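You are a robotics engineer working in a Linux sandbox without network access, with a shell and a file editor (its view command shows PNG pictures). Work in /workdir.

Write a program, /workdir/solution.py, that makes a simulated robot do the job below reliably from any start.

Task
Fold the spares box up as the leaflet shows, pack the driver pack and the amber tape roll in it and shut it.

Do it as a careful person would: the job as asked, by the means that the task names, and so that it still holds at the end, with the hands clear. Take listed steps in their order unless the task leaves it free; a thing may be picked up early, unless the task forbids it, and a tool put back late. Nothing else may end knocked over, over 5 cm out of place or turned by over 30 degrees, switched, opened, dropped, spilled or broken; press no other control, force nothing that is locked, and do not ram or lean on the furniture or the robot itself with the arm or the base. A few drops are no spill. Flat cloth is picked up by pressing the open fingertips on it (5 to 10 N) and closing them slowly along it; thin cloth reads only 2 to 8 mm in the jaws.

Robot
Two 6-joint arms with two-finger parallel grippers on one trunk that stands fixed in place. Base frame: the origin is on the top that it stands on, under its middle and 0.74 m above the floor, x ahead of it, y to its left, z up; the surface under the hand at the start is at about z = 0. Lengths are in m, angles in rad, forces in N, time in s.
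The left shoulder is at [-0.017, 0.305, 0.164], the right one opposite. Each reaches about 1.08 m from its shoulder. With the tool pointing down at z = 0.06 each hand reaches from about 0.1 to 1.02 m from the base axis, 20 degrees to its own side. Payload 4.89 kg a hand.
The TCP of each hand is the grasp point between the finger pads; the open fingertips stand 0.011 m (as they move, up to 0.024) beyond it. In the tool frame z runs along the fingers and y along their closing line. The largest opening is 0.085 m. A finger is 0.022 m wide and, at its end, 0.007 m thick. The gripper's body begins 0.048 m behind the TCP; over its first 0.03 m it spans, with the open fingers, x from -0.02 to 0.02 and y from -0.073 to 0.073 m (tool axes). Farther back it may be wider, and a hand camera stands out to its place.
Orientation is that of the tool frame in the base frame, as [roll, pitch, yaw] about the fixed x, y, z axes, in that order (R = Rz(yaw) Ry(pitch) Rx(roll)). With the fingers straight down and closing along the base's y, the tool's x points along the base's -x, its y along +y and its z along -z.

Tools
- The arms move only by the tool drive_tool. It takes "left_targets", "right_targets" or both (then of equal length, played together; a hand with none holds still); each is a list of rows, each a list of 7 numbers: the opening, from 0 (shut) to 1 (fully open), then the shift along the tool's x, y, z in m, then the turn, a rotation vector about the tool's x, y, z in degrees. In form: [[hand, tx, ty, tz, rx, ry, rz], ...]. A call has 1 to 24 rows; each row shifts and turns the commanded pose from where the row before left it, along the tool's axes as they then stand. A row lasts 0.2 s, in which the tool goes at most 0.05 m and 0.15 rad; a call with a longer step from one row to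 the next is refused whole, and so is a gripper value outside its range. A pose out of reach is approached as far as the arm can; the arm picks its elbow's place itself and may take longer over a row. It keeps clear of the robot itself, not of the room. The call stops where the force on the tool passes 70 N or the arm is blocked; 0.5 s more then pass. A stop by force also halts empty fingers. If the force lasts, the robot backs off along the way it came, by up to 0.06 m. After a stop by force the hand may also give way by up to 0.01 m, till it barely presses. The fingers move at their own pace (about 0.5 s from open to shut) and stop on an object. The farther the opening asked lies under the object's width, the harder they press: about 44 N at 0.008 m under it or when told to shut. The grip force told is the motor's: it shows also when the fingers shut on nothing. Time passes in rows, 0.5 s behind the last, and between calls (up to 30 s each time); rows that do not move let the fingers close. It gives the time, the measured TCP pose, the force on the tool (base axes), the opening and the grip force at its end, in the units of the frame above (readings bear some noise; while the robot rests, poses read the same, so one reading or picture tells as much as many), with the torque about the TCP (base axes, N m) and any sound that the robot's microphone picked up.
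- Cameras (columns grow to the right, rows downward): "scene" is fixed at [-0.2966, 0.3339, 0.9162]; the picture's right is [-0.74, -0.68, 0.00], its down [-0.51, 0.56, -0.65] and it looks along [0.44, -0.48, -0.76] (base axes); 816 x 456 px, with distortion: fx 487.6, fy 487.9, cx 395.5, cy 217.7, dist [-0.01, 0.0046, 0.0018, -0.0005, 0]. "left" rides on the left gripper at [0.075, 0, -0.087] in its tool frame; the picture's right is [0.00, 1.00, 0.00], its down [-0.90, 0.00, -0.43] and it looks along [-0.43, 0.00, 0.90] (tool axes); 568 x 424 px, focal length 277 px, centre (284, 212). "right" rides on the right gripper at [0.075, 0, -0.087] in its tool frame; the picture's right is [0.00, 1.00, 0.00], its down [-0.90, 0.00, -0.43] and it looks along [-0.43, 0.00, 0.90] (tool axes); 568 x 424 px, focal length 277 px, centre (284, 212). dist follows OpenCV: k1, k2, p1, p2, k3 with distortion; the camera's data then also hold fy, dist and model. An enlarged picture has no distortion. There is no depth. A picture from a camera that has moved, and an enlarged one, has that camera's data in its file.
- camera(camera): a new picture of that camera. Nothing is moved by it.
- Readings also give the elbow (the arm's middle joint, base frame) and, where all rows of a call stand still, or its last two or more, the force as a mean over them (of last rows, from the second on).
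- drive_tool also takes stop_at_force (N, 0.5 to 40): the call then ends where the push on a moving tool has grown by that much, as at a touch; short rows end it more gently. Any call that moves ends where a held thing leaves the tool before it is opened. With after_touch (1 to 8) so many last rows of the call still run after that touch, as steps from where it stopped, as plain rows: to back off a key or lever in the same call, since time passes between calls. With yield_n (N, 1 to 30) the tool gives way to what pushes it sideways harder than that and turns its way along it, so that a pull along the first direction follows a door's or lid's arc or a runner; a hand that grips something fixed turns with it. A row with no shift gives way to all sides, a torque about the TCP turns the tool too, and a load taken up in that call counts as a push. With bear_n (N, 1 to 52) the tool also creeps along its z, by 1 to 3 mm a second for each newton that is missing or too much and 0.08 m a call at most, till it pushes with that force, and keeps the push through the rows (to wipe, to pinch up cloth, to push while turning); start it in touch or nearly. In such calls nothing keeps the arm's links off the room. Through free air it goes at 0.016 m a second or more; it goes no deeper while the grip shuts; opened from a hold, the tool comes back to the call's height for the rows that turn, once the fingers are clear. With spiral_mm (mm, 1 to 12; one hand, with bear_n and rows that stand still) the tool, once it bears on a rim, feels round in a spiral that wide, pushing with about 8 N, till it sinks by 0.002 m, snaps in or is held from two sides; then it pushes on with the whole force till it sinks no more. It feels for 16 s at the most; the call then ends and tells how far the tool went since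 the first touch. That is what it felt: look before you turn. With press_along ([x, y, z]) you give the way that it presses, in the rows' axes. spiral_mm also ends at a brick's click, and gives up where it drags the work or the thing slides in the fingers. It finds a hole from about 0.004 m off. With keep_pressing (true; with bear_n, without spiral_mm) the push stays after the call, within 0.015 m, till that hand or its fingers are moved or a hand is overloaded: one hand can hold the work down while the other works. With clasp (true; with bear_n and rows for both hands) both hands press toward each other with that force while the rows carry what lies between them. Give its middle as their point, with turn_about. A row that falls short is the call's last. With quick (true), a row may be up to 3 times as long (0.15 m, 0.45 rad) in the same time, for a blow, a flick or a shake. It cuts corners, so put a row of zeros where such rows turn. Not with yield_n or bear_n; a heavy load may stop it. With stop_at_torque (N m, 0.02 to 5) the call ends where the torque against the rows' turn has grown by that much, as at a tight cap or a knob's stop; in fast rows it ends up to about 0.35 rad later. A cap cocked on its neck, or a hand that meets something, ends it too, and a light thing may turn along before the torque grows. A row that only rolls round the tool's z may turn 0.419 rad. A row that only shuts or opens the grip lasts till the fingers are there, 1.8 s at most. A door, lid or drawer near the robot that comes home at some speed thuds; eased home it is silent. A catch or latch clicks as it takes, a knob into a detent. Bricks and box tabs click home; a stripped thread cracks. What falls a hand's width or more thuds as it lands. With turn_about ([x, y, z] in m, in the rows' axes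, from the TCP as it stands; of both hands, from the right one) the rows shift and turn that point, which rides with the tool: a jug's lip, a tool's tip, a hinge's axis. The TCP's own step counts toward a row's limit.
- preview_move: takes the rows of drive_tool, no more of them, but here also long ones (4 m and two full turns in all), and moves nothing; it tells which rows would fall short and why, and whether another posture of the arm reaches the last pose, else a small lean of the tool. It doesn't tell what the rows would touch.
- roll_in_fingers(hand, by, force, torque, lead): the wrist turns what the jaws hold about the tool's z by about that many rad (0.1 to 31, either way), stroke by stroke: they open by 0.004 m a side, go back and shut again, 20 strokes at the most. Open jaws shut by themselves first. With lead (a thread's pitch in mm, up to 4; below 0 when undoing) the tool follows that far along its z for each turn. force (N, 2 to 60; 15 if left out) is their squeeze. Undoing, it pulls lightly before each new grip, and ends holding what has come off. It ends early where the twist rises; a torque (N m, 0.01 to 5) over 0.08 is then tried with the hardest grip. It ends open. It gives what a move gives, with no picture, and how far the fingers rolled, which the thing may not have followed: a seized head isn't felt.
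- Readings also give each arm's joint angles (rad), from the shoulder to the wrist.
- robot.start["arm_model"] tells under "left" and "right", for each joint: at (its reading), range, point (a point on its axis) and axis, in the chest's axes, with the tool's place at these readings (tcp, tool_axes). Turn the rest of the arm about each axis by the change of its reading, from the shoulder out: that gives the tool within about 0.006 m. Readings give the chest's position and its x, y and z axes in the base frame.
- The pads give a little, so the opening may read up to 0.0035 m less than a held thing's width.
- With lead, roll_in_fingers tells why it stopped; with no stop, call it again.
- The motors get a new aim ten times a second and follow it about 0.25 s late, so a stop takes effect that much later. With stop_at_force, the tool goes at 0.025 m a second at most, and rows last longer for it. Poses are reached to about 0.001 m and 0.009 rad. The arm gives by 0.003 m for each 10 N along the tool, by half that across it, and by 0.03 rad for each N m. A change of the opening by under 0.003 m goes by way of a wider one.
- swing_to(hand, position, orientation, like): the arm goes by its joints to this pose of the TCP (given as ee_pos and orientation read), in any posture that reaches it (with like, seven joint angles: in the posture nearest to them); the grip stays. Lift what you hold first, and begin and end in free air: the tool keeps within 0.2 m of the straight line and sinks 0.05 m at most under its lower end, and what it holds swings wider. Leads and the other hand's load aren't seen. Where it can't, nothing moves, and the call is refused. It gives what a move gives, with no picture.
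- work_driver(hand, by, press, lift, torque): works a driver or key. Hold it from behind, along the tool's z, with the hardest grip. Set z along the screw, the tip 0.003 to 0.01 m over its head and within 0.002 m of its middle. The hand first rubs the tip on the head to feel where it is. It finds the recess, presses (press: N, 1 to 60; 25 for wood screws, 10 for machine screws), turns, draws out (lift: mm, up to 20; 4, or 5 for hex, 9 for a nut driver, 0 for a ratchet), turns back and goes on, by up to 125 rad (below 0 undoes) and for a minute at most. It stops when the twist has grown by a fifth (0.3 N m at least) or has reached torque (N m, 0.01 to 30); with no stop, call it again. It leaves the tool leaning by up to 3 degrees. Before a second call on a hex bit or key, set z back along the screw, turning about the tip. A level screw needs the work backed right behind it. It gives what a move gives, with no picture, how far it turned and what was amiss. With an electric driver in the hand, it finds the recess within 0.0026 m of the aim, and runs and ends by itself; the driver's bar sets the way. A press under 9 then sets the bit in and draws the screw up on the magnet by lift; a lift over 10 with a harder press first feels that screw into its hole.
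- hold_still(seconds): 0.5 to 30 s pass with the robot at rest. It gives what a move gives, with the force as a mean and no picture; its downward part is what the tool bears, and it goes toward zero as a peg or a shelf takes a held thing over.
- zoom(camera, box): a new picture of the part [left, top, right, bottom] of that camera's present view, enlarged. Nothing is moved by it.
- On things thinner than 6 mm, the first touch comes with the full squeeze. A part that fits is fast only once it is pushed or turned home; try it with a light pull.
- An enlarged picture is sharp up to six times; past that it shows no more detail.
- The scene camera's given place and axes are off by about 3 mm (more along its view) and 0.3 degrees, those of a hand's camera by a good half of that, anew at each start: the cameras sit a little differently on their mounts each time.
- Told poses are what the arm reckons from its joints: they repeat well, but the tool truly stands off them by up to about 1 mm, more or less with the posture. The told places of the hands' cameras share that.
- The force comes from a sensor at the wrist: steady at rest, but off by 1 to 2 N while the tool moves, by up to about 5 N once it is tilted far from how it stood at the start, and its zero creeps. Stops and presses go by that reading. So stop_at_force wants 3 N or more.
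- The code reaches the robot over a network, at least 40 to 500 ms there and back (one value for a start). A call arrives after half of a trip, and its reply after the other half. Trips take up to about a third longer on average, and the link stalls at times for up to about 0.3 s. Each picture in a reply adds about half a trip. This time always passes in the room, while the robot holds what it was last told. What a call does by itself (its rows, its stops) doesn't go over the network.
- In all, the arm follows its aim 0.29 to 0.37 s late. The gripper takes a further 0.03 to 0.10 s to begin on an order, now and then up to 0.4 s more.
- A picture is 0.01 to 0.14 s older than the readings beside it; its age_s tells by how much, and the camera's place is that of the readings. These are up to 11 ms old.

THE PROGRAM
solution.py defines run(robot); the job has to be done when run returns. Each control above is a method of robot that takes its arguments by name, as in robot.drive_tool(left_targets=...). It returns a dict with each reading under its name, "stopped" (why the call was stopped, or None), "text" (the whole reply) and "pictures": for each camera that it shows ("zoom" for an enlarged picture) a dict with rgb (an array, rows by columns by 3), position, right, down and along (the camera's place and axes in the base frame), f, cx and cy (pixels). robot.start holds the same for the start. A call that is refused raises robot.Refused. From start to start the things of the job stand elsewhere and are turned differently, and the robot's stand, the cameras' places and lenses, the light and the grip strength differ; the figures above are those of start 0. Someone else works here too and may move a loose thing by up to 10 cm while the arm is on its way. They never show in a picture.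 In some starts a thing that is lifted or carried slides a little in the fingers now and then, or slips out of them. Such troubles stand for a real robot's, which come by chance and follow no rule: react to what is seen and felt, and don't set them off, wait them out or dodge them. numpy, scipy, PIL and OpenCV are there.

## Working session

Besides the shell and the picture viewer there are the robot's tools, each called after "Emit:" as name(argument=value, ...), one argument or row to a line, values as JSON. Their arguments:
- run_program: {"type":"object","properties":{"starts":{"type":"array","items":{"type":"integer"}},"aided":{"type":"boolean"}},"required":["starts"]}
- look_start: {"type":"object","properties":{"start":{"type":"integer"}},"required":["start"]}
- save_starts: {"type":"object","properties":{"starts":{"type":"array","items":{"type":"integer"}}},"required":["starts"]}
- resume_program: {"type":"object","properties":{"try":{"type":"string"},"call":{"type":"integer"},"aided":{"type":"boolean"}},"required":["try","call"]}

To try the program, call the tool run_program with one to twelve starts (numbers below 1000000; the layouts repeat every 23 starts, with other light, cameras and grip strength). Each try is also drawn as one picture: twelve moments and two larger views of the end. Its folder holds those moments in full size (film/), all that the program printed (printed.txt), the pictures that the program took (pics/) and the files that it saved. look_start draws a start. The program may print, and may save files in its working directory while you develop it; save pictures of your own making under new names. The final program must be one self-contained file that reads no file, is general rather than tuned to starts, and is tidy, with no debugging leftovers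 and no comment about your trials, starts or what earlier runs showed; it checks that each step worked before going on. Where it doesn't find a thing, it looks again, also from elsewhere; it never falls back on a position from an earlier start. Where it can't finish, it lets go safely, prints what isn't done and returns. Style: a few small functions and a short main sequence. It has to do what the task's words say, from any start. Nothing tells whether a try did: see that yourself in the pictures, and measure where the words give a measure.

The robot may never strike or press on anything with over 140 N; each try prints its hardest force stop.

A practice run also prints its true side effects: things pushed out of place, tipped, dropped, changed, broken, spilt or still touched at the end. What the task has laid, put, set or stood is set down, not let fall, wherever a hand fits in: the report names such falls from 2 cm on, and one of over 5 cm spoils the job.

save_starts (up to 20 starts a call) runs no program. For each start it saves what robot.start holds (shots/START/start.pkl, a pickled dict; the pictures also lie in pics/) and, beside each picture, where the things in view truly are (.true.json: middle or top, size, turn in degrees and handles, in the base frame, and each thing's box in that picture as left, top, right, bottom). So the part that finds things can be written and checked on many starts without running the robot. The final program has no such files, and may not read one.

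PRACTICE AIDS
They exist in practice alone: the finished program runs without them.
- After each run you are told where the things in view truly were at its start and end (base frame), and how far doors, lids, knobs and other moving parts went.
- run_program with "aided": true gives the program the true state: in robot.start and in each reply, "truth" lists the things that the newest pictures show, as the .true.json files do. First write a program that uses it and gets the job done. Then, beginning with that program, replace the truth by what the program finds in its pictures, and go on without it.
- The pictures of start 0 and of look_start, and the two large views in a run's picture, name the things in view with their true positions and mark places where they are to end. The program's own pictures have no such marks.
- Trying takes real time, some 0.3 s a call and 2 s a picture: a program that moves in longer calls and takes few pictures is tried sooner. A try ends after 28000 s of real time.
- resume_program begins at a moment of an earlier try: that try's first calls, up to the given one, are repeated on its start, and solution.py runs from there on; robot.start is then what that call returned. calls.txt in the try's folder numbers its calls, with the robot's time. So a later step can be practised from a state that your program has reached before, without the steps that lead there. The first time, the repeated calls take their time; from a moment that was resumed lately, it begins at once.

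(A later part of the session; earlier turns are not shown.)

Emit:
run_program(
  starts=[23,1,28,18,44,32,36,39],
  aided=true,
)

```text
start 23: the program ran to its end; ended at 1262 s after 539 calls; force stops 0; side effects: none; picture: runs/098_start23/film.png
truly, at the start (base frame, m): spares box middle [0.103, -0.196, 0.002], turned -158.0 degrees; driver pack middle [0.032, 0.099, 0.009], turned 91.0 degrees; amber tape roll middle [0.291, 0.201, 0.008], turned 78.0 degrees; motor carton middle [0.63, -0.74, 0.06], turned -94.0 degrees; box leaflet middle [0.397, -0.109, 0.133], turned -86.0 degrees; spares box left lid wing middle [0.278, -0.354, 0.002], turned to 0.0 degrees (shut 90.0, open 0.0); spares box lid middle [0.183, -0.389, 0.002], turned to 0.0 degrees (shut 90.0, open 0.0)
truly, at the end (base frame, m): spares box lid middle [0.066, -0.16, 0.053], turned to 92.1 degrees (shut 90.0, open 0.0); spares box wall top middle [0.15, -0.144, 0.052], turned to 91.7 degrees (shut 90.0, open 0.0); spares box lid flap middle [0.142, -0.145, 0.033], turned to 87.6 degrees (shut 90.0, open 0.0); spares box left lid wing middle [0.086, -0.24, 0.033], turned to 90.2 degrees (shut 90.0, open 0.0); spares box right lid wing middle [0.054, -0.08, 0.033], turned to 91.2 degrees (shut 90.0, open 0.0); spares box inner wall middle [0.147, -0.144, 0.027], turned to 87.5 degrees (shut 90.0, open 0.0); spares box front wall middle [0.154, -0.143, 0.027], turned to 89.4 degrees (shut 90.0, open 0.0); spares box left side middle [0.09, -0.244, 0.027], turned to 89.6 degrees (shut 90.0, open 0.0); spares box right side middle [0.056, -0.074, 0.027], turned to 89.7 degrees (shut 90.0, open 0.0); spares box back wall middle [-0.008, -0.175, 0.027],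 turned to 87.5 degrees (shut 90.0, open 0.0); box leaflet middle [0.397, -0.109, 0.133], turned -86.0 degrees
truly, parts that move: spares box left lid wing turns from 90 (shut) to 0 (open) degrees: 0 at the start, 0 to 158.1 on the way, 90.2 at the end; spares box lid turns from 90 (shut) to 0 (open) degrees: 0 at the start, -2.7 to 92.1 on the way, 92.1 at the end; spares box left side turns from 90 (shut) to 0 (open) degrees: 0 at the start, 0 to 143.8 on the way, 89.6 at the end; spares box wall top turns from 90 (shut) to 0 (open) degrees: -0 at the start, -0 to 97.2 on the way, 91.7 at the end; spares box inner wall turns from 90 (shut) to 0 (open) degrees: -0 at the start, -0 to 108.6 on the way, 87.5 at the end; spares box front wall turns from 90 (shut) to 0 (open) degrees: -0 at the start, -0.1 to 90.5 on the way, 89.4 at the end; spares box left front ear turns from 90 (shut) to 0 (open) degrees: -0 at the start, -21.5 to 138.2 on the way, 89.6 at the end; spares box right front ear turns from 90 (shut) to 0 (open) degrees: -0 at the start, -14.2 to 138 on the way, 89.6 at the end

start 1: the program ran to its end; ended at 1155 s after 459 calls; force stops 1, the hardest at 70 N; side effects: none; picture: runs/098_start1/film.png
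truly, at the start (base frame, m): spares box middle [0.02, -0.24, 0.002], turned -18.0 degrees; driver pack middle [0.207, -0.422, 0.009], turned -19.0 degrees; spares box inside top [0.02, -0.238, 0.003], turned -18.0 degrees; amber tape roll middle [0.115, -0.649, 0.008], turned 26.0 degrees; spares box right lid wing middle [0.181, -0.068, 0.002], turned to 0.0 degrees (shut 90.0, open 0.0); spares box right back ear middle [0.159, -0.172, 0.002], turned to 0.0 degrees (shut 90.0, open 0.0); spares box lid flap middle [0.113, 0.052, 0.002], turned to 0.0 degrees (shut 90.0, open 0.0)
truly, at the end (base frame, m): spares box middle [0.216, 0.174, 0.002], turned 174.0 degrees; driver pack middle [0.201, -0.54, 0.009], turned -18.0 degrees; spares box inside top [0.215, 0.173, 0.003], turned 174.0 degrees; amber tape roll middle [0.115, -0.649, 0.008], turned 26.0 degrees; spares box right back ear middle [0.149, 0.102, 0.027], turned to 88.2 degrees (shut 90.0, open 0.0); spares box left back ear middle [0.265, 0.09, 0.027], turned to 89.0 degrees (shut 90.0, open 0.0); spares box wall top middle [0.224, 0.252, 0.053], turned to 90.3 degrees (shut 90.0, open 0.0); spares box right side middle [0.129, 0.184, 0.027], turned to 89.3 degrees (shut 90.0, open 0.0); spares box left side middle [0.302, 0.165, 0.027], turned to 89.9 degrees (shut 90.0, open 0.0); spares box back wall middle [0.204, 0.068, 0.002], turned to -0.0 degrees (shut 90.0, open 0.0); spares box inner wall middle [0.224, 0.249, 0.027], turned to 88.9 degrees (shut 90.0, open 0.0); spares box front wall middle [0.224, 0.256, 0.027], turned to 89.4 degrees (shut 90.0, open 0.0); spares box left front ear middle [0.281, 0.246, 0.027], turned to 89.6 degrees (shut 90.0, open 0.0); spares box right lid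 wing middle [0.112, -0.028, 0.021], turned to 93.2 degrees (shut 90.0, open 0.0); spares box left lid wing middle [0.272, -0.046, 0.021], turned to 96.3 degrees (shut 90.0, open 0.0); spares box lid middle [0.193, -0.034, 0.002], turned to 0.0 degrees (shut 90.0, open 0.0)
truly, parts that move: spares box right lid wing turns from 90 (shut) to 0 (open) degrees: 0 at the start, 0 to 155.9 on the way, 93.2 at the end; spares box right back ear turns from 90 (shut) to 0 (open) degrees: 0 at the start, -18.8 to 148.6 on the way, 88.2 at the end; spares box lid flap turns from 90 (shut) to 0 (open) degrees: 0 at the start, 0 to 131 on the way, 70.6 at the end; spares box lid turns from 90 (shut) to 0 (open) degrees: 0 at the start, -0.2 to 0.9 on the way, 0 at the end; spares box back wall turns from 90 (shut) to 0 (open) degrees: -0 at the start, -0.4 to 0.7 on the way, -0 at the end; spares box right side turns from 90 (shut) to 0 (open) degrees: 0 at the start, 0 to 142.8 on the way, 89.3 at the end; spares box left back ear turns from 90 (shut) to 0 (open) degrees: 0 at the start, -10.9 to 150.3 on the way, 89 at the end; spares box left side turns from 90 (shut) to 0 (open) degrees: 0 at the start, 0 to 139.9 on the way, 89.9 at the end

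start 28: the program ran to its end; ended at 815 s after 330 calls; force stops 0; side effects: spares box front is still touched; spares box roll is still touched; spares box inner is still touched; picture: runs/098_start28/film.png
truly, at the start (base frame, m): spares box middle [0.085, -0.178, 0.002], turned -158.0 degrees; driver pack middle [0.192, 0.1, 0.009], turned -141.0 degrees; spares box inside top [0.086, -0.18, 0.003], turned -158.0 degrees; box leaflet middle [0.42, -0.084, 0.133], turned -80.0 degrees; spares box left lid wing middle [0.26, -0.337, 0.002], turned to 0.0 degrees (shut 90.0, open 0.0); spares box left back ear middle [0.229, -0.235, 0.002], turned to 0.0 degrees (shut 90.0, open 0.0); spares box lid middle [0.164, -0.372, 0.002], turned to 0.0 degrees (shut 90.0, open 0.0)
truly, at the end (base frame, m): spares box middle [0.226, -0.114, 0.26], turned 89.0 degrees; driver pack middle [0.192, 0.1, 0.009], turned -141.0 degrees; spares box inside top [0.224, -0.114, 0.258], turned 89.0 degrees; amber tape roll middle [0.067, 0.233, 0.008], turned 121.0 degrees; spares box front wall middle [0.265, -0.119, 0.359], turned to -15.4 degrees (shut 90.0, open 0.0); spares box inner wall middle [0.257, -0.12, 0.388], turned to 120.3 degrees (shut 90.0, open 0.0); spares box wall top middle [0.281, -0.12, 0.383], turned to -1.8 degrees (shut 90.0, open 0.0); spares box right front ear middle [0.221, -0.053, 0.349], turned to 84.3 degrees (shut 90.0, open 0.0); spares box left front ear middle [0.217, -0.186, 0.344], turned to 84.6 degrees (shut 90.0, open 0.0); spares box left back ear middle [0.165, -0.182, 0.179], turned to 60.5 degrees (shut 90.0, open 0.0); spares box left side middle [0.201, -0.209, 0.263], turned to 69.3 degrees (shut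 90.0, open 0.0); spares box right side middle [0.204, -0.021, 0.271], turned to 76.0 degrees (shut 90.0, open 0.0); spares box back wall middle [0.187, -0.109, 0.16], turned to 14.2 degrees (shut 90.0, open 0.0); spares box right back ear middle [0.173, -0.045, 0.197], turned to 88.7 degrees (shut 90.0, open 0.0); spares box lid middle [0.118, -0.104, 0.087], turned to 15.4 degrees (shut 90.0, open 0.0); spares box left lid wing middle [0.114, -0.206, 0.08], turned to -0.5 degrees (shut 90.0, open 0.0)
truly, parts that move: spares box left lid wing turns from 90 (shut) to 0 (open) degrees: 0 at the start, -1.4 to 0.6 on the way, -0.5 at the end; spares box left back ear turns from 90 (shut) to 0 (open) degrees: 0 at the start, -20.1 to 152.3 on the way, 60.5 at the end; spares box lid turns from 90 (shut) to 0 (open) degrees: 0 at the start, -0.2 to 35.5 on the way, 15.4 at the end; spares box left side turns from 90 (shut) to 0 (open) degrees: 0 at the start, 0 to 143.3 on the way, 69.3 at the end; spares box back wall turns from 90 (shut) to 0 (open) degrees: -0 at the start, -0.1 to 33.7 on the way, 14.2 at the end; spares box right back ear turns from 90 (shut) to 0 (open) degrees: 0 at the start, -17.9 to 151.2 on the way, 88.7 at the end; spares box left front ear turns from 90 (shut) to 0 (open) degrees: -0 at the start, -20.1 to 141.9 on the way, 84.6 at the end; spares box front wall turns from 90 (shut) to 0 (open) degrees: -0 at the start, -17.8 to 90.3 on the way, -15.4 at the end

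start 18: the program ran to its end; ended at 978 s after 465 calls; force stops 0; side effects: none; picture: runs/098_start18/film.png
truly, at the start (base frame, m): spares box middle [0.161, -0.044, 0.002], turned 173.0 degrees; spares box inside top [0.161, -0.045, 0.003], turned 173.0 degrees; amber tape roll middle [0.254, 0.224, 0.008], turned -159.0 degrees; box leaflet middle [0.532, -0.064, 0.133], turned -70.0 degrees; spares box left front ear middle [0.285, 0.05, 0.002], turned to -0.0 degrees (shut 90.0, open 0.0); spares box left side middle [0.273, -0.057, 0.002], turned to 0.0 degrees (shut 90.0, open 0.0); clogged hot end middle [0.38, 1.07, 0.06], turned -90.0 degrees; spares box left back ear middle [0.26, -0.163, 0.002], turned to 0.0 degrees (shut 90.0, open 0.0); spares box front wall middle [0.174, 0.063, 0.002], turned to -0.0 degrees (shut 90.0, open 0.0); spares box wall top middle [0.177, 0.092, 0.002], turned to -0.0 degrees (shut 90.0, open 0.0); new hot end middle [0.38, 1.11, 0.06], turned -90.0 degrees; spares box inner wall middle [0.181, 0.12, 0.002], turned to -0.0 degrees (shut 90.0, open 0.0)
truly, at the end (base frame, m): spares box lid middle [0.306, 0.275, 0.053], turned to 92.1 degrees (shut 90.0, open 0.0); spares box right lid wing middle [0.237, 0.318, 0.033], turned to 91.9 degrees (shut 90.0, open 0.0); spares box wall top middle [0.348, 0.35, 0.053], turned to 91.0 degrees (shut 90.0, open 0.0); spares box right side middle [0.234, 0.324, 0.027], turned to 89.5 degrees (shut 90.0, open 0.0); spares box left lid wing middle [0.379, 0.238, 0.033], turned to 90.1 degrees (shut 90.0, open 0.0); spares box left side middle [0.385, 0.239, 0.027], turned to 89.5 degrees (shut 90.0, open 0.0); spares box lid flap middle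 [0.344, 0.343, 0.033], turned to 87.5 degrees (shut 90.0, open 0.0); spares box back wall middle [0.269, 0.21, 0.027], turned to 87.5 degrees (shut 90.0, open 0.0); spares box inner wall middle [0.346, 0.347, 0.027], turned to 88.2 degrees (shut 90.0, open 0.0); spares box front wall middle [0.35, 0.353, 0.027], turned to 89.4 degrees (shut 90.0, open 0.0); box leaflet middle [0.532, -0.064, 0.133], turned -70.0 degrees
truly, parts that move: spares box left front ear turns from 90 (shut) to 0 (open) degrees: -0 at the start, -16.1 to 139.7 on the way, 89.6 at the end; spares box left side turns from 90 (shut) to 0 (open) degrees: 0 at the start, 0 to 141.9 on the way, 89.5 at the end; spares box left back ear turns from 90 (shut) to 0 (open) degrees: 0 at the start, -16 to 151.3 on the way, 89.4 at the end; spares box front wall turns from 90 (shut) to 0 (open) degrees: -0 at the start, -0.1 to 90.5 on the way, 89.4 at the end; spares box wall top turns from 90 (shut) to 0 (open) degrees: -0 at the start, -0 to 91.7 on the way, 91 at the end; spares box inner wall turns from 90 (shut) to 0 (open) degrees: -0 at the start, -0 to 108.4 on the way, 88.2 at the end; spares box right front ear turns from 90 (shut) to 0 (open) degrees: -0 at the start, -12.4 to 140 on the way, 89.6 at the end; spares box right side turns from 90 (shut) to 0 (open) degrees: 0 at the start, 0 to 140.6 on the way, 89.5 at the end

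start 44: the program ran to its end; ended at 1073 s after 488 calls; force stops 0; side effects: none; picture: runs/098_start44/film.png
truly, at the start (base frame, m): spares box middle [0.062, -0.172, 0.002], turned -157.0 degrees; driver pack middle [0.234, 0.242, 0.009], turned 103.0 degrees; spares box inside top [0.063, -0.174, 0.003], turned -157.0 degrees; amber tape roll middle [0.125, 0.118, 0.008], turned 71.0 degrees; box leaflet middle [0.438, -0.122, 0.133], turned -97.0 degrees; spares box left lid wing middle [0.238, -0.329, 0.002], turned to 0.0 degrees (shut 90.0, open 0.0); motor carton middle [0.63, -0.74, 0.06], turned -94.0 degrees
truly, at the end (base frame, m): spares box middle [0.262, 0.157, 0.002], turned 153.0 degrees; spares box wall top middle [0.298, 0.227, 0.052], turned to 92.2 degrees (shut 90.0, open 0.0); spares box lid middle [0.259, 0.151, 0.053], turned to 91.8 degrees (shut 90.0, open 0.0); spares box lid flap middle [0.294, 0.22, 0.033], turned to 87.8 degrees (shut 90.0, open 0.0); spares box inner wall middle [0.296, 0.224, 0.027], turned to 87.0 degrees (shut 90.0, open 0.0); spares box front wall middle [0.299, 0.23, 0.027], turned to 89.4 degrees (shut 90.0, open 0.0); spares box back wall middle [0.225, 0.083, 0.027], turned to 87.5 degrees (shut 90.0, open 0.0); spares box right lid wing middle [0.188, 0.19, 0.034], turned to 91.8 degrees (shut 90.0, open 0.0); spares box left lid wing middle [0.334, 0.117, 0.034], turned to 90.1 degrees (shut 90.0, open 0.0); spares box right side middle [0.185, 0.196, 0.027], turned to 89.6 degrees (shut 90.0, open 0.0); spares box left side middle [0.34, 0.118, 0.027], turned to 89.6 degrees (shut 90.0, open 0.0); box leaflet middle [0.438, -0.122, 0.133], turned -97.0 degrees
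truly, parts that move: spares box left lid wing turns from 90 (shut) to 0 (open) degrees: 0 at the start, 0 to 159.8 on the way, 90.1 at the end; spares box left back ear turns from 90 (shut) to 0 (open) degrees: 0 at the start, -17.9 to 149.8 on the way, 89.4 at the end; spares box left front ear turns from 90 (shut) to 0 (open) degrees: -0 at the start, -17.9 to 140.4 on the way, 89.6 at the end; spares box left side turns from 90 (shut) to 0 (open) degrees: 0 at the start, 0 to 142.5 on the way, 89.6 at the end; spares box wall top turns from 90 (shut) to 0 (open) degrees: -0 at the start, -0 to 97.1 on the way, 92.2 at the end; spares box front wall turns from 90 (shut) to 0 (open) degrees: -0 at the start, -0.1 to 90.5 on the way, 89.4 at the end; spares box inner wall turns from 90 (shut) to 0 (open) degrees: -0 at the start, -0 to 107.5 on the way, 87 at the end; spares box back wall turns from 90 (shut) to 0 (open) degrees: -0 at the start, -0.5 to 90.5 on the way, 87.5 at the end

start 32: the program ran to its end; ended at 1086 s after 450 calls; force stops 0; side effects: none; picture: runs/098_start32/film.png
truly, at the start (base frame, m): spares box middle [0.227, 0.001, 0.002], turned 156.0 degrees; driver pack middle [0.243, 0.305, 0.009], turned 85.0 degrees; spares box inside top [0.227, -0.001, 0.003], turned 156.0 degrees; amber tape roll middle [0.025, 0.176, 0.008], turned 64.0 degrees; box leaflet middle [0.515, -0.018, 0.133], turned -84.0 degrees; spares box left front ear middle [0.374, 0.052, 0.002], turned to -0.0 degrees (shut 90.0, open 0.0); spares box left side middle [0.329, -0.046, 0.002], turned to 0.0 degrees (shut 90.0, open 0.0); spares box front wall middle [0.272, 0.099, 0.002], turned to -0.0 degrees (shut 90.0, open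 0.0); spares box wall top middle [0.284, 0.125, 0.002], turned to -0.0 degrees (shut 90.0, open 0.0); spares box inner wall middle [0.296, 0.151, 0.002], turned to -0.0 degrees (shut 90.0, open 0.0); spares box left back ear middle [0.285, -0.143, 0.002], turned to 0.0 degrees (shut 90.0, open 0.0); spares box right front ear middle [0.17, 0.145, 0.002], turned to -0.0 degrees (shut 90.0, open 0.0); spares box back wall middle [0.183, -0.097, 0.002], turned to -0.0 degrees (shut 90.0, open 0.0); spares box right side middle [0.125, 0.047, 0.002], turned to 0.0 degrees (shut 90.0, open 0.0)
truly, at the end (base frame, m): spares box wall top middle [0.281, 0.212, 0.052], turned to 92.7 degrees (shut 90.0, open 0.0); spares box lid middle [0.274, 0.127, 0.053], turned to 91.8 degrees (shut 90.0, open 0.0); spares box lid flap middle [0.28, 0.204, 0.033], turned to 87.8 degrees (shut 90.0, open 0.0); spares box back wall middle [0.267, 0.051, 0.027], turned to 87.5 degrees (shut 90.0, open 0.0); spares box right lid wing middle [0.193, 0.137, 0.034], turned to 92.8 degrees (shut 90.0, open 0.0); spares box front wall middle [0.281, 0.216, 0.027], turned to 89.5 degrees (shut 90.0, open 0.0); spares box inner wall middle [0.28, 0.208, 0.027], turned to 86.5 degrees (shut 90.0, open 0.0); spares box right side middle [0.188, 0.141, 0.027], turned to 89.6 degrees (shut 90.0, open 0.0); spares box left lid wing middle [0.356, 0.124, 0.034], turned to 89.8 degrees (shut 90.0, open 0.0); spares box left side middle [0.36, 0.127, 0.027], turned to 89.6 degrees (shut 90.0, open 0.0); box leaflet middle [0.515, -0.018, 0.133], turned -84.0 degrees
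truly, parts that move: spares box left front ear turns from 90 (shut) to 0 (open) degrees: -0 at the start, -18 to 139.2 on the way, 89.6 at the end; spares box left side turns from 90 (shut) to 0 (open) degrees: 0 at the start, 0 to 142.6 on the way, 89.6 at the end; spares box front wall turns from 90 (shut) to 0 (open) degrees: -0 at the start, -0.1 to 90.5 on the way, 89.5 at the end; spares box wall top turns from 90 (shut) to 0 (open) degrees: -0 at the start, -0 to 96.8 on the way, 92.7 at the end; spares box inner wall turns from 90 (shut) to 0 (open) degrees: -0 at the start, -0 to 107.8 on the way, 86.5 at the end; spares box left back ear turns from 90 (shut) to 0 (open) degrees: 0 at the start, -18 to 153 on the way, 89.7 at the end; spares box right front ear turns from 90 (shut) to 0 (open) degrees: -0 at the start, -17.7 to 138.8 on the way, 89.6 at the end; spares box back wall turns from 90 (shut) to 0 (open) degrees: -0 at the start, -0.5 to 90.5 on the way, 87.5 at the end

start 36: the program ran to its end; ended at 1064 s after 480 calls; force stops 1, the hardest at 70 N; side effects: none; picture: runs/098_start36/film.png
truly, at the start (base frame, m): spares box middle [0.034, -0.165, 0.002], turned 176.0 degrees; driver pack middle [0.269, 0.199, 0.009], turned -49.0 degrees; spares box inside top [0.034, -0.167, 0.003], turned 176.0 degrees; amber tape roll middle [0.297, -0.029, 0.008], turned 121.0 degrees; box leaflet middle [0.497, -0.135, 0.133], turned -79.0 degrees; motor carton middle [0.63, -0.74, 0.06], turned -94.0 degrees; spares box left lid wing middle [0.119, -0.385, 0.002], turned to 0.0 degrees (shut 90.0, open 0.0); spares box left front ear middle [0.154, -0.066, 0.002], turned to -0.0 degrees (shut 90.0, open 0.0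); spares box left side middle [0.146, -0.174, 0.002], turned to 0.0 degrees (shut 90.0, open 0.0); spares box left back ear middle [0.137, -0.28, 0.002], turned to 0.0 degrees (shut 90.0, open 0.0)
truly, at the end (base frame, m): spares box wall top middle [0.275, 0.241, 0.052], turned to 91.7 degrees (shut 90.0, open 0.0); spares box lid middle [0.255, 0.158, 0.052], turned to 92.6 degrees (shut 90.0, open 0.0); spares box lid flap middle [0.273, 0.233, 0.031], turned to 87.1 degrees (shut 90.0, open 0.0); spares box inner wall middle [0.274, 0.238, 0.027], turned to 87.5 degrees (shut 90.0, open 0.0); spares box front wall middle [0.275, 0.244, 0.027], turned to 89.5 degrees (shut 90.0, open 0.0); spares box back wall middle [0.237, 0.084, 0.027], turned to 87.5 degrees (shut 90.0, open 0.0); spares box left lid wing middle [0.334, 0.142, 0.033], turned to 94.4 degrees (shut 90.0, open 0.0); spares box left side middle [0.34, 0.145, 0.027], turned to 91.4 degrees (shut 90.0, open 0.0); spares box right lid wing middle [0.177, 0.18, 0.033], turned to 93.9 degrees (shut 90.0, open 0.0); spares box right side middle [0.173, 0.185, 0.027], turned to 91.5 degrees (shut 90.0, open 0.0); box leaflet middle [0.497, -0.135, 0.133], turned -79.0 degrees
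truly, parts that move: spares box left lid wing turns from 90 (shut) to 0 (open) degrees: 0 at the start, 0 to 161.7 on the way, 94.4 at the end; spares box left front ear turns from 90 (shut) to 0 (open) degrees: -0 at the start, -15 to 137.7 on the way, 89.6 at the end; spares box left side turns from 90 (shut) to 0 (open) degrees: 0 at the start, 0 to 141.8 on the way, 91.4 at the end; spares box left back ear turns from 90 (shut) to 0 (open) degrees: 0 at the start, -14.9 to 149.3 on the way, 89.5 at the end; spares box front wall turns from 90 (shut) to 0 (open) degrees: -0 at the start, -0.1 to 90.5 on the way, 89.5 at the end; spares box wall top turns from 90 (shut) to 0 (open) degrees: -0 at the start, -0 to 96.5 on the way, 91.7 at the end; spares box inner wall turns from 90 (shut) to 0 (open) degrees: -0 at the start, -0 to 109.3 on the way, 87.5 at the end; spares box right front ear turns from 90 (shut) to 0 (open) degrees: -0 at the start, -13.7 to 137.5 on the way, 89.6 at the end

start 39: the program ran to its end; ended at 1025 s after 457 calls; force stops 0; side effects: none; picture: runs/098_start39/film.png
truly, at the start (base frame, m): spares box middle [0.175, -0.055, 0.002], turned -178.0 degrees; driver pack middle [0.136, 0.26, 0.009], turned 115.0 degrees; spares box inside top [0.175, -0.057, 0.003], turned -178.0 degrees; amber tape roll middle [0.246, 0.208, 0.008], turned 70.0 degrees; box leaflet middle [0.527, -0.122, 0.133], turned -91.0 degrees; spares box left side middle [0.287, -0.052, 0.002], turned to 0.0 degrees (shut 90.0, open 0.0); spares box left back ear middle [0.289, -0.159, 0.002], turned to 0.0 degrees (shut 90.0, open 0.0); spares box left front ear middle [0.284, 0.055, 0.002], turned to -0.0 degrees (shut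 90.0, open 0.0); spares box left lid wing middle [0.282, -0.265, 0.002], turned to 0.0 degrees (shut 90.0, open 0.0); clogged hot end middle [0.38, 1.02, 0.06], turned -90.0 degrees; spares box back wall middle [0.178, -0.163, 0.002], turned to -0.0 degrees (shut 90.0, open 0.0); spares box front wall middle [0.172, 0.052, 0.002], turned to -0.0 degrees (shut 90.0, open 0.0); spares box wall top middle [0.171, 0.081, 0.002], turned to -0.0 degrees (shut 90.0, open 0.0); spares box inner wall middle [0.17, 0.109, 0.002], turned to -0.0 degrees (shut 90.0, open 0.0); new hot end middle [0.38, 1.06, 0.06], turned -90.0 degrees; spares box lid middle [0.18, -0.265, 0.002], turned to 0.0 degrees (shut 90.0, open 0.0)
truly, at the end (base frame, m): spares box middle [0.287, 0.043, 0.002], turned 164.0 degrees; driver pack middle [0.204, 0.431, 0.009], turned 114.0 degrees; spares box inside top [0.287, 0.041, 0.003], turned 164.0 degrees; amber tape roll middle [0.4, 0.44, 0.008], turned 70.0 degrees; spares box wall top middle [0.309, 0.118, 0.053], turned to 89.9 degrees (shut 90.0, open 0.0); spares box inner wall middle [0.308, 0.115, 0.027], turned to 89.3 degrees (shut 90.0, open 0.0); spares box right lid wing middle [0.152, -0.136, 0.035], turned to 99.5 degrees (shut 90.0, open 0.0); spares box front wall middle [0.31, 0.122, 0.027], turned to 89.4 degrees (shut 90.0, open 0.0); spares box left front ear middle [0.364, 0.102, 0.027], turned to 89.6 degrees (shut 90.0, open 0.0); spares box right back ear middle [0.209, -0.016, 0.027], turned to 88.8 degrees (shut 90.0, open 0.0); spares box right front ear middle [0.254, 0.134, 0.027], turned to 89.6 degrees (shut 90.0, open 0.0); spares box left side middle [0.37, 0.019, 0.027], turned to 89.2 degrees (shut 90.0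, open 0.0); spares box lid middle [0.228, -0.157, 0.015], turned to -2.6 degrees (shut 90.0, open 0.0); spares box right side middle [0.204, 0.067, 0.027], turned to 89.2 degrees (shut 90.0, open 0.0); spares box back wall middle [0.257, -0.06, 0.005], turned to 7.7 degrees (shut 90.0, open 0.0); spares box lid flap middle [0.205, -0.236, 0.042], turned to 68.0 degrees (shut 90.0, open 0.0)
truly, parts that move: spares box left side turns from 90 (shut) to 0 (open) degrees: 0 at the start, 0 to 141.7 on the way, 89.2 at the end; spares box left back ear turns from 90 (shut) to 0 (open) degrees: 0 at the start, -14.6 to 149.7 on the way, 88.4 at the end; spares box left front ear turns from 90 (shut) to 0 (open) degrees: -0 at the start, -14.7 to 144.3 on the way, 89.6 at the end; spares box left lid wing turns from 90 (shut) to 0 (open) degrees: 0 at the start, 0 to 160 on the way, 90 at the end; spares box back wall turns from 90 (shut) to 0 (open) degrees: -0 at the start, -0.5 to 7.7 on the way, 7.7 at the end; spares box front wall turns from 90 (shut) to 0 (open) degrees: -0 at the start, -0.2 to 90.8 on the way, 89.4 at the end; spares box wall top turns from 90 (shut) to 0 (open) degrees: -0 at the start, -0 to 98.6 on the way, 89.9 at the end; spares box inner wall turns from 90 (shut) to 0 (open) degrees: -0 at the start, -0 to 102 on the way, 89.3 at the end
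```

```bash
cd /workdir && dev/s
```

```text
[1=1] leaflet None None walls [-1. 0.505] x -0.07 0.295 clutter 1 slide pack slide S- S+ BE+ slide FE+ BE- slide FE- hook tuck cc slide W- W+ slide flap {t=1013 right passed its limit  [ 0.194  -0.1664  0.0238]} flap [FAILED in confirm : the box has moved] flap [FAILED in confirm : the box has moved] flap [FAILED in confirm : the box has moved] flap [FAILED in confirm : the box has moved] [Stopped, as 'flap' didn't work out. Not done: flap, loosen, driver pack, amber tape roll, shut.] [end t 1154.3 cpu 65] err 2.5
[18=18] -2.6,1.7,0.4 walls [-1. 1.] x -0.06 0.785 clutter 2074 S- slide S+ FE- FE+ BE- BE+ hook slide pack roll<RIM=45/18> tuck roll cc W- W+ flap loosen pack roll {t=873 left  left: row 10 (row 10: the arm would me} [FAILED in carry : the left arm was held up (out of reach)] roll shut [end t 978.1 cpu 71] err 3.6
[23=0] 2.4,2.1,0.4 walls [-1. 1.] x -0.11 0.735 clutter 2299 slide pack slide S- S+ slide BE- BE+ slide FE- FE+ slide hook slide<FR=25/23> tuck cc slide flap slide W- W+ loosen pack roll slide shut [end t 1260.8 cpu 87] err 2.3
[28=5] -0.9,-0.8,0.0 walls [-1. 1.] x -0.105 0.73 clutter 2315 slide S- S+ slide FE- FE+ BE- slide BE+ hook slide tuck<FR=52/57><IN=64/42> tuck [FAILED in look : the box isn't seen in a shape that it can have] [Stopped, as the box isn't seen in a shape that it can have. Not done: tuck, wing-, wing+, flap, loosen, driver pack, amber tape roll, shut.] [end t 814.3 cpu 128] err 3.5
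[32=9] -0.2,-1.0,0.0 walls [-0.755 1. ] x -0.055 0.78 clutter 1903 slide S- S+ FE- FE+ BE- slide pack BE+ hook<RIM=1/40> tuck cc W- flap slide W+ loosen pack roll shut [end t 1084.9 cpu 64] err 2.4
[36=13] 0.7,0.6,0.6 walls [-1. 1.] x -0.115 0.73 clutter 2547 slide pack roll slide S- S+ FE- BE- slide FE+ BE+ hook tuck cc W- W+ slide flap loosen pack roll shut {t=1018 right passed its limit a [0.236  0.087  0.1327]} [end t 1063.7 cpu 69] err 2.0
[39=16] -1.3,-1.5,0.6 walls [-1. 1.] x -0.055 0.78 clutter 2238 S- slide pack roll S+ FE- FE+ BE- BE+ hook tuck cc W+<W+=84/85> W+<W+=100/95> flap slide W- loosen pack {t=915 right changed by as muc [0.2665 0.4369 0.034 ]} [FAILED in carry : the right arm was held up (stopped in row 6 (right hand): th] {t=918 right  right: row 11 (row 11: the arm would m} pack {t=944 right  right: row 3 (row 3: the arm would mee} [FAILED in carry : the right arm was held up (out of reach)] pack {t=967 right  right: row 5 (row 5: the arm would mee} [FAILED in carry : the right arm was held up (out of reach)] {t=969 right  right: row 1 (row 1: the arm would mee} pack {t=988 right  right: row 2 (row 2: the arm would mee} [FAILED in carry : the right arm was held up (out of reach)] {t=990 right the arm was blocked (arm near the other [0.2078 0.4294 0.1} pack {t=1013 right  right: row 3 (row 3: the arm would mee} [FAILED in carry : the right arm was held up (out of reach)] [Stopped, as 'driver pack' didn't work out. Not done: driver pack, amber tape roll, shut.] [end t 1024.5 cpu 68] err 2.6
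[44=21] 2.9,-0.9,1.0 walls [-1. 1.] x -0.11 0.73 clutter 2316 slide S- S+ slide roll FE- BE- BE+ slide pack FE+ hook<RIM=1/48> tuck cc W- W+ slide flap loosen pack {t=916 left changed by as much [0.4223 0.3805 0.0316]} [FAILED in carry : the left arm was held up (stopped in row 6 (left hand): the] pack roll shut [end t 1072.3 cpu 74] err 2.0
```

```bash
cd /workdir && for k in 1 28 39; do echo "### $k"; tail -32 runs/098_start$k/log.txt | cut -c1-230; done; echo; grep -n -B3 -A6 "would me" runs/098_start18/log.txt | cut -c1-230; grep -n -B3 -A6 "changed by" runs/098_start44/log.txt | cut -c1-230
```

```text
### 1
   <t=779 p61 0.177,-0.127,90 n=2 a=0.99> e=-0.0,2.5,-0.2 S-=89/90 S+=89/90 FE-=90/90 FE+=90/90 FR=89/90 RIM=92/90 IN=87/89
# slide
   <goal> [  0.23    0.009 160.719]
   <t=820 p65 0.229,0.007,161 n=2 a=1.00> e=-0.0,1.7,-0.5 
# wing-
   <t=881 p69 0.226,0.008,161 n=2 a=1.00> e=0.5,1.2,-0.3 W-=96/99
# wing+
   <t=949 p73 0.233,0.006,159 n=2 a=1.00> e=1.5,1.2,0.1 W+=93/93
# slide
   <goal> [  0.214   0.173 173.771]
   <t=985 p77 0.213,0.173,174 n=2 a=1.00> e=2.2,0.8,-0.4 
# flap
    ! t=1013 right stopped in row 8 (right hand): the force on the tool passed its limit  [ 0.194  -0.1664  0.0238]
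   <t=1046 p81 0.214,0.173,174 n=2 a=0.99> e=2.2,0.8,-0.2 
# flap
  FAILED in confirm : the box has moved
Looking again, as the box has moved.
   <t=1072 p85 0.214,0.173,174 n=2 a=0.99> e=2.1,1.3,-0.2 FL=71/3
# flap
  FAILED in confirm : the box has moved
Looking again, as the box has moved.
   <t=1100 p89 0.214,0.173,174 n=2 a=0.99> e=2.1,1.3,-0.2 FL=71/3
# flap
  FAILED in confirm : the box has moved
Looking again, as the box has moved.
   <t=1125 p93 0.214,0.173,174 n=2 a=0.99> e=1.7,1.3,-0.4 FL=71/3
# flap
  FAILED in confirm : the box has moved
Looking again, as the box has moved.
   <t=1154 p97 0.214,0.173,174 n=2 a=0.99> e=1.8,0.8,-0.4 FL=71/3
Stopped, as 'flap' didn't work out. Not done: flap, loosen, driver pack, amber tape roll, shut.
end t 1154.3 cpu 65
### 28
# slide
   <goal> [  0.059  -0.142 202.3  ]
   <t=92 p15 0.066,-0.151,203 n=2 a=0.99> e=0.0,0.1,-0.3 
# side-
   <t=166 p19 0.067,-0.150,202 n=2 a=0.96> e=-1.4,0.7,0.3 S-=86/102 FE-=-8/0 BE-=-8/0
# side+
   <t=241 p23 0.069,-0.150,201 n=2 a=0.95> e=-1.4,0.6,0.1 S+=85/85 FE+=-6/0 BE+=-6/0
# slide
   <goal> [  0.126  -0.172 208.753]
   <t=274 p27 0.122,-0.166,206 n=2 a=0.94> e=-0.4,1.4,-0.2 
# front ear-
   <t=320 p31 0.123,-0.165,206 n=2 a=0.96> e=-0.4,0.3,-0.4 FE-=84/82
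# front ear+
   <t=364 p35 0.124,-0.166,205 n=2 a=0.97> e=-2.0,0.5,0.4 FE+=84/82
# back ear-
   <t=409 p39 0.124,-0.166,205 n=2 a=0.99> e=-1.8,1.0,-0.6 BE-=91/80
# slide
   <goal> [  0.103  -0.15  136.709]
   <t=450 p43 0.104,-0.149,137 n=2 a=0.99> e=-1.3,-1.0,-0.1 
# back ear+
   <t=494 p47 0.104,-0.149,137 n=2 a=1.00> e=0.1,-1.0,0.1 BE+=90/90
# hook
   <t=572 p51 0.104,-0.149,137 n=2 a=1.00> e=-0.9,-0.7,-0.1 FR=28/26 RIM=47/54
# slide
   <goal> [  0.09   -0.168 138.45 ]
   <t=604 p55 0.090,-0.168,138 n=2 a=0.99> e=-0.1,-1.3,0.2 
# tuck
   <t=664 p59 0.092,-0.165,138 n=2 a=0.98> e=0.5,-3.5,0.2 FR=52/57 RIM=52/72 IN=64/42
# tuck
  FAILED in look : the box isn't seen in a shape that it can have
Stopped, as the box isn't seen in a shape that it can have. Not done: tuck, wing-, wing+, flap, loosen, driver pack, amber tape roll, shut.
end t 814.3 cpu 128
### 39
   <t=954 p83 0.287,0.041,164 n=2 a=1.00> e=-0.1,1.8,-0.3 
   <plan> right [ 0.219  0.419 97.   ] [  0.255   0.042 163.738] lean 15
# carry driver pack
   <plan> right [ 0.219  0.419 97.   ] [  0.255   0.042 163.738] lean 15
   <pack p84> [  0.206   0.435 114.   ] 2.8,-3.5,0.0
   <plan> right [  0.206   0.435 114.   ] [  0.255   0.042 163.738] lean 15
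    ! t=967 right  right hand out of reach, approached as far as the arm can: row 5 (row 5: the arm would mee 
  FAILED in carry : the right arm was held up (out of reach)
Looking again, as the right arm was held up (out of reach).
    ! t=969 right  right hand out of reach, approached as far as the arm can: row 1 (row 1: the arm would mee 
   <t=977 p86 0.287,0.041,164 n=2 a=1.00> e=-0.7,2.1,-0.3 
   <plan> right [  0.206   0.435 114.   ] [  0.255   0.042 163.738] lean 15
# carry driver pack
   <plan> right [  0.206   0.435 114.   ] [  0.255   0.042 163.738] lean 15
   <pack p87> [  0.205   0.434 114.4  ] 2.3,-2.1,0.4
    ! t=988 right  right hand out of reach, approached as far as the arm can: row 2 (row 2: the arm would mee 
  FAILED in carry : the right arm was held up (out of reach)
Looking again, as the right arm was held up (out of reach).
    ! t=990 right stopped in row 2 (right hand): the arm was blocked (arm near the other [0.2078 0.4294 0.1203]
   <t=997 p89 0.286,0.041,164 n=2 a=1.00> e=0.2,2.4,-0.3 
   <plan> right [  0.219   0.418 100.8  ] [  0.254   0.042 163.738] lean 15
# carry driver pack
   <plan> right [  0.219   0.418 100.8  ] [  0.254   0.042 163.738] lean 15
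   <pack p90> [  0.204   0.43  114.4  ] -0.9,0.4,0.4
   <plan> right [  0.204   0.43  114.4  ] [  0.254   0.042 163.738] lean 30
   <pack p91> [  0.203   0.432 109.   ] 1.3,0.5,-5.0
    ! t=1013 right  right hand out of reach, approached as far as the arm can: row 3 (row 3: the arm would mee 
  FAILED in carry : the right arm was held up (out of reach)
Looking again, as the right arm was held up (out of reach).
   <t=1024 p93 0.286,0.041,164 n=2 a=1.00> e=0.4,1.9,-0.3 
Stopped, as 'driver pack' didn't work out. Not done: driver pack, amber tape roll, shut.
end t 1024.5 cpu 68

55-   <plan> left [ 0.222  0.504 30.   ] [  0.344   0.26  330.632] lean 15
56-# carry amber tape roll
57-   <plan> left [ 0.222  0.504 30.   ] [  0.344   0.26  330.632] lean 15
58:    ! t=873 left  left hand out of reach, approached as far as the arm can: row 10 (row 10: the arm would me 
59-  FAILED in carry : the left arm was held up (out of reach)
60-Looking again, as the left arm was held up (out of reach).
61-   <t=877 p80 0.309,0.279,151 n=2 a=1.00> e=-0.9,-2.0,-0.4 
62-   <plan> right [ 0.221  0.501 90.   ] [  0.344   0.26  150.632] lean 15
63-# carry amber tape roll
64-   <plan> right [ 0.221  0.501 90.   ] [  0.344   0.26  150.632] lean 15
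52-   <pack p80> [  0.42    0.381 102.6  ] -2.2,-0.6,0.6
53-   <plan> left [  0.42    0.381 102.6  ] [  0.229   0.161 153.392] lean 0
54-   <pack p81> [  0.422   0.38  101.6  ] -3.6,-2.3,-0.4
55:    ! t=916 left stopped in row 6 (left hand): the force on the tool changed by as much [0.4223 0.3805 0.0316]
56-  FAILED in carry : the left arm was held up (stopped in row 6 (left hand): the 
57:Looking again, as the left arm was held up (stopped in row 6 (left hand): the force on the tool changed by as much as was asked; the commanded pose now lies on the row's line, as far along as the tool got).
58-   <t=927 p83 0.261,0.154,153 n=2 a=1.00> e=-0.9,0.5,-0.6 
59-   <plan> left [  0.479   0.36  109.8  ] [  0.229   0.161 153.392] lean 0
60-# carry driver pack
61-   <plan> left [  0.479   0.36  109.8  ] [  0.229   0.161 153.392] lean 0
62-   <pack p84> [  0.478   0.358 113.4  ] -2.6,-1.0,-0.6
63-   <pack p85> [  0.232   0.16  152.2  ] -5.4,-0.4,-1.8
```

View /workdir/runs/098_start39/film.png

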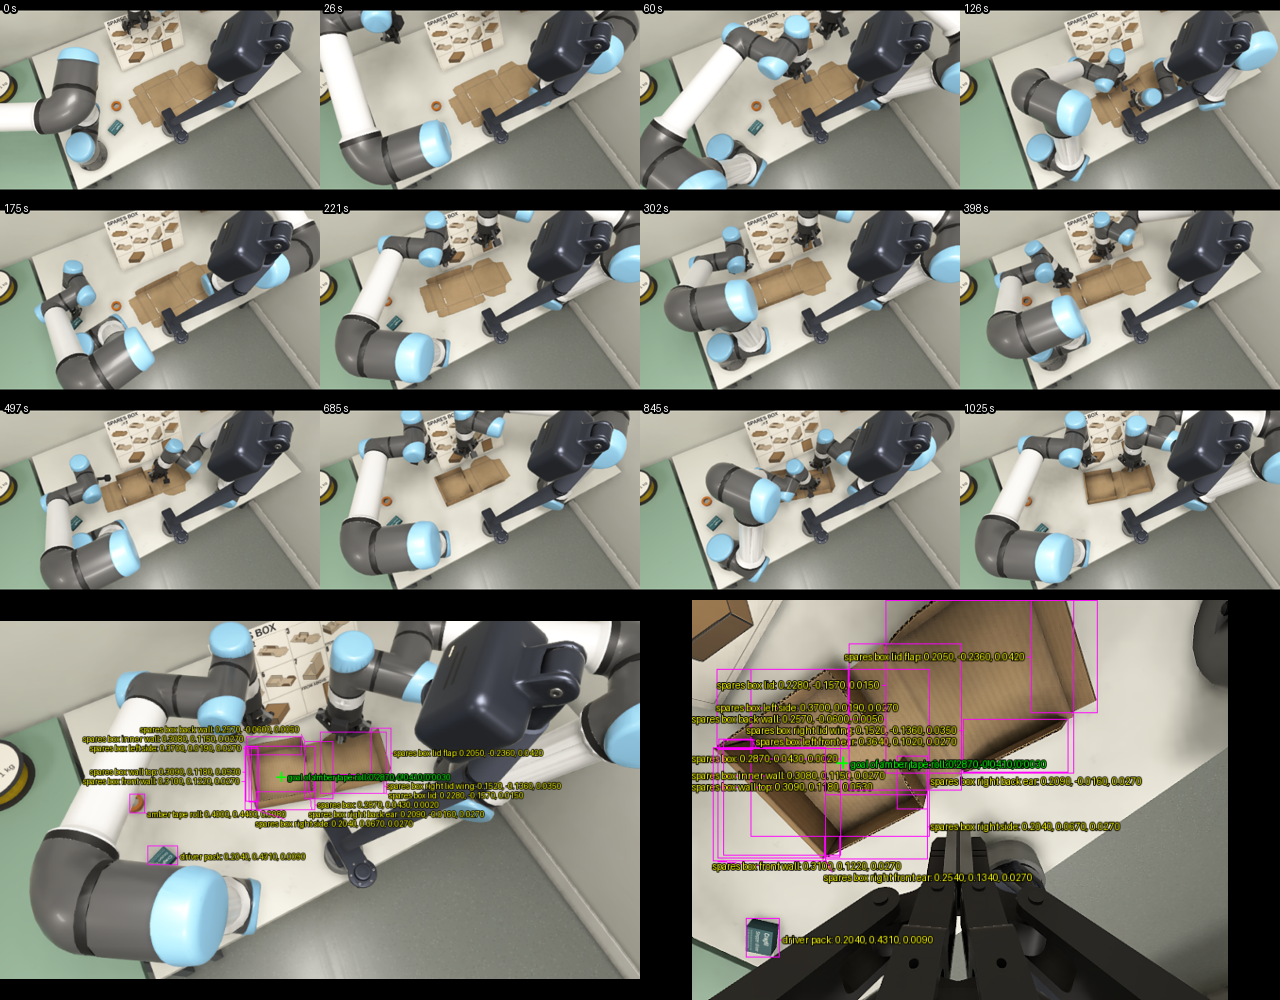

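```bash
cd /workdir && grep -n "pack\|roll\|t=91\|t=94" runs/098_start39/log.txt | head -32 | cut -c1-230; grep -n "would me\|blocked" runs/098_start39/calls.txt | cut -c1-400 | head; head -c 600 runs/098_start39/calls.txt; cat dev/at; cat dev/res.py; cat dev/rp.py
```

```text
2:   <pack p11> [  0.135   0.262 114.2  ] 2.2,0.1,-0.8
3:   <roll p11> [0.246 0.207 4.8  ] -0.9,-0.3,-65.2
8:# carry driver pack
10:   <pack p16> [  0.138   0.258 116.6  ] -2.7,-1.0,1.6
11:   <pack p17> [  0.261   0.444 113.6  ] 0.1,-2.2,-0.4
12:# carry amber tape roll
14:   <roll p18> [0.246 0.206 1.8  ] -1.9,-0.7,-68.2
15:   <roll p19> [0.4   0.438 4.8  ] -1.9,-0.7,-65.2
46:# carry driver pack
48:   <pack p76> [  0.264   0.443 115.6  ] -2.0,-4.6,1.6
50:   <pack p77> [  0.264   0.442 -65.6  ] -2.9,-4.2,0.4
51:    ! t=915 right stopped in row 6 (right hand): the force on the tool changed by as muc [0.2665 0.4369 0.034 ]
54:    ! t=918 right  right hand out of reach, approached as far as the arm can: row 11 (row 11: the arm would m 
57:# carry driver pack
59:   <pack p80> [  0.204   0.43  114.8  ] -0.9,0.4,0.8
61:   <pack p81> [  0.204   0.434 116.8  ] 2.7,-1.2,2.8
62:    ! t=944 right  right hand out of reach, approached as far as the arm can: row 3 (row 3: the arm would mee 
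67:# carry driver pack
69:   <pack p84> [  0.206   0.435 114.   ] 2.8,-3.5,0.0
77:# carry driver pack
79:   <pack p87> [  0.205   0.434 114.4  ] 2.3,-2.1,0.4
86:# carry driver pack
88:   <pack p90> [  0.204   0.43  114.4  ] -0.9,0.4,0.4
90:   <pack p91> [  0.203   0.432 109.   ] 1.3,0.5,-5.0
95:Stopped, as 'driver pack' didn't work out. Not done: driver pack, amber tape roll, shut.
1 1.1 s drive_tool
2 2.7 s drive_tool
3 6.9 s drive_tool
4 11.4 s drive_tool
5 12.6 s hold_still
6 12.7 s camera
7 13.1 s camera
8 15.6 s drive_tool
9 18.0 s drive_tool
10 19.2 s hold_still
11 19.4 s camera
12 19.7 s camera
13 25.6 s drive_tool
14 27.0 s drive_tool
15 32.6 s drive_tool
16 34.0 s drive_tool
17 35.2 s hold_still
18 35.4 s camera
19 35.8 s camera
20 38.5 s drive_tool
21 41.2 s drive_tool
22 42.4 s hold_still
23 42.6 s camera
24 42.9 s camera
25 46.4 s drive_tool
26 49.6 s drive_tool
27 50.8 s hold_still
28 51.0 s camera
29 51.4 s camera
30 59.7 s drive_tool
31 61.7 s drive_tool
3#!/bin/bash
# at run start tag [n]: state before the n-th occurrence of a step
cd /workdir/dev; d=$(printf "../runs/%03d_start$2" $1)
p=$(grep -E "^# |<t=" $d/log.txt | grep -B1 -m${4:-1} -F "# $3" | grep "<t=" | tail -1 | sed 's/.* p\([0-9]*\) .*/\1/'); python3 st.py $1 $2 $p

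# ---- resume helper: state from an earlier run's files
VERB=[0]
_drive=Rig.drive; _perform=perform; INSIDE=[0]
def perform(*a):
    INSIDE[0]=1
    try: _perform(*a)
    finally: INSIDE[0]=0
def drive(rig,hand,poses,*a):
    if not (VERB[0] and INSIDE[0]): return _drive(rig,hand,poses,*a)
    for i in range(0,len(poses),SPLIT):
        _drive(rig,hand,poses[i:i+SPLIT],*a); show(rig,hand[0]+str(VERB[0]),[hand]); peek(rig,hand,save=f'v{VERB[0]:02d}'); VERB[0]+=1
Rig.drive=drive
SPLIT=99
def begin(robot):
    rig=Rig(robot); state=pickle.loads(__import__('zlib').decompress(STATE))
    rig.room.__dict__.update(state['room']); rig.box,rig.folds,rig.offsets,rig.items=state['box'],state['folds'],state['offsets'],state['items']
    rig.room.bare_around=np.float64(rig.room.bare_around); rig.room.to_edge=np.float64(rig.room.to_edge); rig.room.to_clutter=np.float64(rig.room.to_clutter)
    rig.aim={h:shifted(a,0,0.0) for h,a in rig.aim.items()}; rig.clicks=2*(rig.folds.get('front',0)>85)
    return rig
exec(open('/workdir/dev/fake.py').read().split("if __name__=='__main__'")[0])
print=builtins.print; np.set_printoptions(precision=3)
def replay(run,start,i=-1):
    d=f'/workdir/runs/{run:03d}_start{start}'; p=pickle.load(open(sorted(glob.glob(d+'/p*.pkl'))[i],'rb')); r=p['reading']
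    f=Fake(0); f.P={h:(np.array(r[h+'_ee_pos']),Rotation.from_euler('xyz',r[h+'_orientation']).as_matrix(),0.0) for h in HANDS}; f.start=f.rep()
    rig=Rig(f); rig.room.__dict__.update(pickle.load(open(d+'/room.pkl','rb'))[0]); rig.box,rig.folds,rig.items=p['box'],p['folds'],p['items']
    return rig
def chart(rig):
    r=rig.room; im=np.uint8(np.dstack([np.clip(r.bare_around*2000,0,255),(r.to_edge>0)*80+(r.bare_around>0.06)*100,(r.to_clutter==0)*255]))
    P=lambda p:tuple(int(v) for v in ((np.array(p[:2])-MAP[0,0,:2])/CELL)[::-1])
    for s in box_spheres(rig.box,rig.folds,0.01,0): cv2.circle(im,P(s),1,(0,140,200),-1)
    for s in FEET[FEET[:,2]<0.2]: cv2.circle(im,P(s),int(s[3]/CELL),(200,200,200))
    for q in rig.items.values(): cv2.circle(im,P(q),7,(255,255,255),2)
    if r.leaflet is not None: cv2.polylines(im,[np.array([P(q) for q in place(r.leaflet,[[-.21,0,0],[.21,0,0],[.21,.2,0],[-.21,.2,0]])])],True,(0,255,255))
    return im[::-1,::-1]
```

```bash
cd /workdir && cat dev/data.py; python3 dev/data.py 98 1 80 81 82 83; ls tmp | head -30
```

```text
from lay import *
np.set_printoptions(precision=3,suppress=True,linewidth=200)
def load(f):
    d=pickle.load(open(f,'rb')); d['rgb']=cv2.imdecode(d['rgb'],1); d['file']=f; return d
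def pics(run,start='*'): return [load(f) for f in sorted(glob.glob(f'/workdir/runs/{int(run):03d}_start{start}/p*.pkl'))]
def sheet_rgb(ims,c=3,w=None):
    w=w or ims[0].shape[1]; h=int(ims[0].shape[0]*w/ims[0].shape[1])
    sheet([cv2.resize(np.ascontiguousarray(i[:,:,::-1]),(w,h),interpolation=cv2.INTER_AREA) for i in ims],c)
if __name__=='__main__':
    P=pics(sys.argv[1],sys.argv[2]); idx=[int(a) for a in sys.argv[3:]] or range(len(P))
    sheet_rgb([cv2.putText(P[i]['rgb'].copy(),f"{i} {P[i]['tag']}",(5,15),0,0.5,(255,0,0)) for i in idx],3 if len(idx)!=4 else 2,520)
class Bag: pass
def views_of(P,offsets=None,leaflet=None):
    offsets=offsets or {h:np.zeros(3) for h in HANDS}; V=[]
    for p in P:
        h=p['cam']
        if h=='scene': continue
        r=p['reading']; sp=lambda h:arm_spheres(h,np.delete(r[h+'_joint angles'],2),r[h+'_opening'])
        v=View(p,offsets[h],np.r_[FEET,sp(h)[:23],sp(other(h))],r[h+'_opening']); v.hide_leaflet(leaflet); v.p=p; V.append(v)
    return V
NAMES = {'side-':'left side','side+':'right side','front ear-':'left front ear','front ear+':'right front ear','back ear-':'left back ear','back ear+':'right back ear','front':'front wall','rim':'wall top','inner':'inner wall','back':'back wall','lid':'lid','wing-':'left lid wing','wing+':'right lid wing','flap':'lid flap'}
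def truth(p):
    T=p['truth']; g=lambda n: None if n not in T else np.array([*T[n]['centre'][:2],T[n]['yaw']],float); L=g('box leaflet')
    return dict(box=g('spares box'),pack=g(PACK),roll=g(ROLL),leaflet=None if L is None else np.array([*place(L,[0,-0.0965,0])[:2],L[2]]),folds={k:T['spares box '+n]['now'] for k,n in NAMES.items() if 'spares box '+n in T})
def err(a,b,m=360):
    if a is None or b is None: return f'{a}/{b}'
    return '%.1f,%.1f,%.1f'%(*(1000*(a-b)[:2]),(a[2]-b[2]+m/2)%m-m/2)
def overlay(v,solids,name=None):
    im=v.p['rgb'].copy() if name is None else cv2.cvtColor(np.uint8(127+120*v.layers[name]),cv2.COLOR_GRAY2RGB)
    for c in solids: cv2.polylines(im,[cv2.convexHull(np.int32(16*v.project(c)))],True,(255,0,0),1,cv2.LINE_AA,4)
    return im
a.png
fake.log
k.py
layouts.png
o.py
ov.py
ov0.png
ov1.png
ov2.png
ov3.png
rig0_0.pkl
rig0_2.pkl
rig18_0.pkl
rig18_1.pkl
rig18_2.pkl
rig1_0.pkl
rig1_11.pkl
rig2_11.pkl
rig8_0.pkl
```

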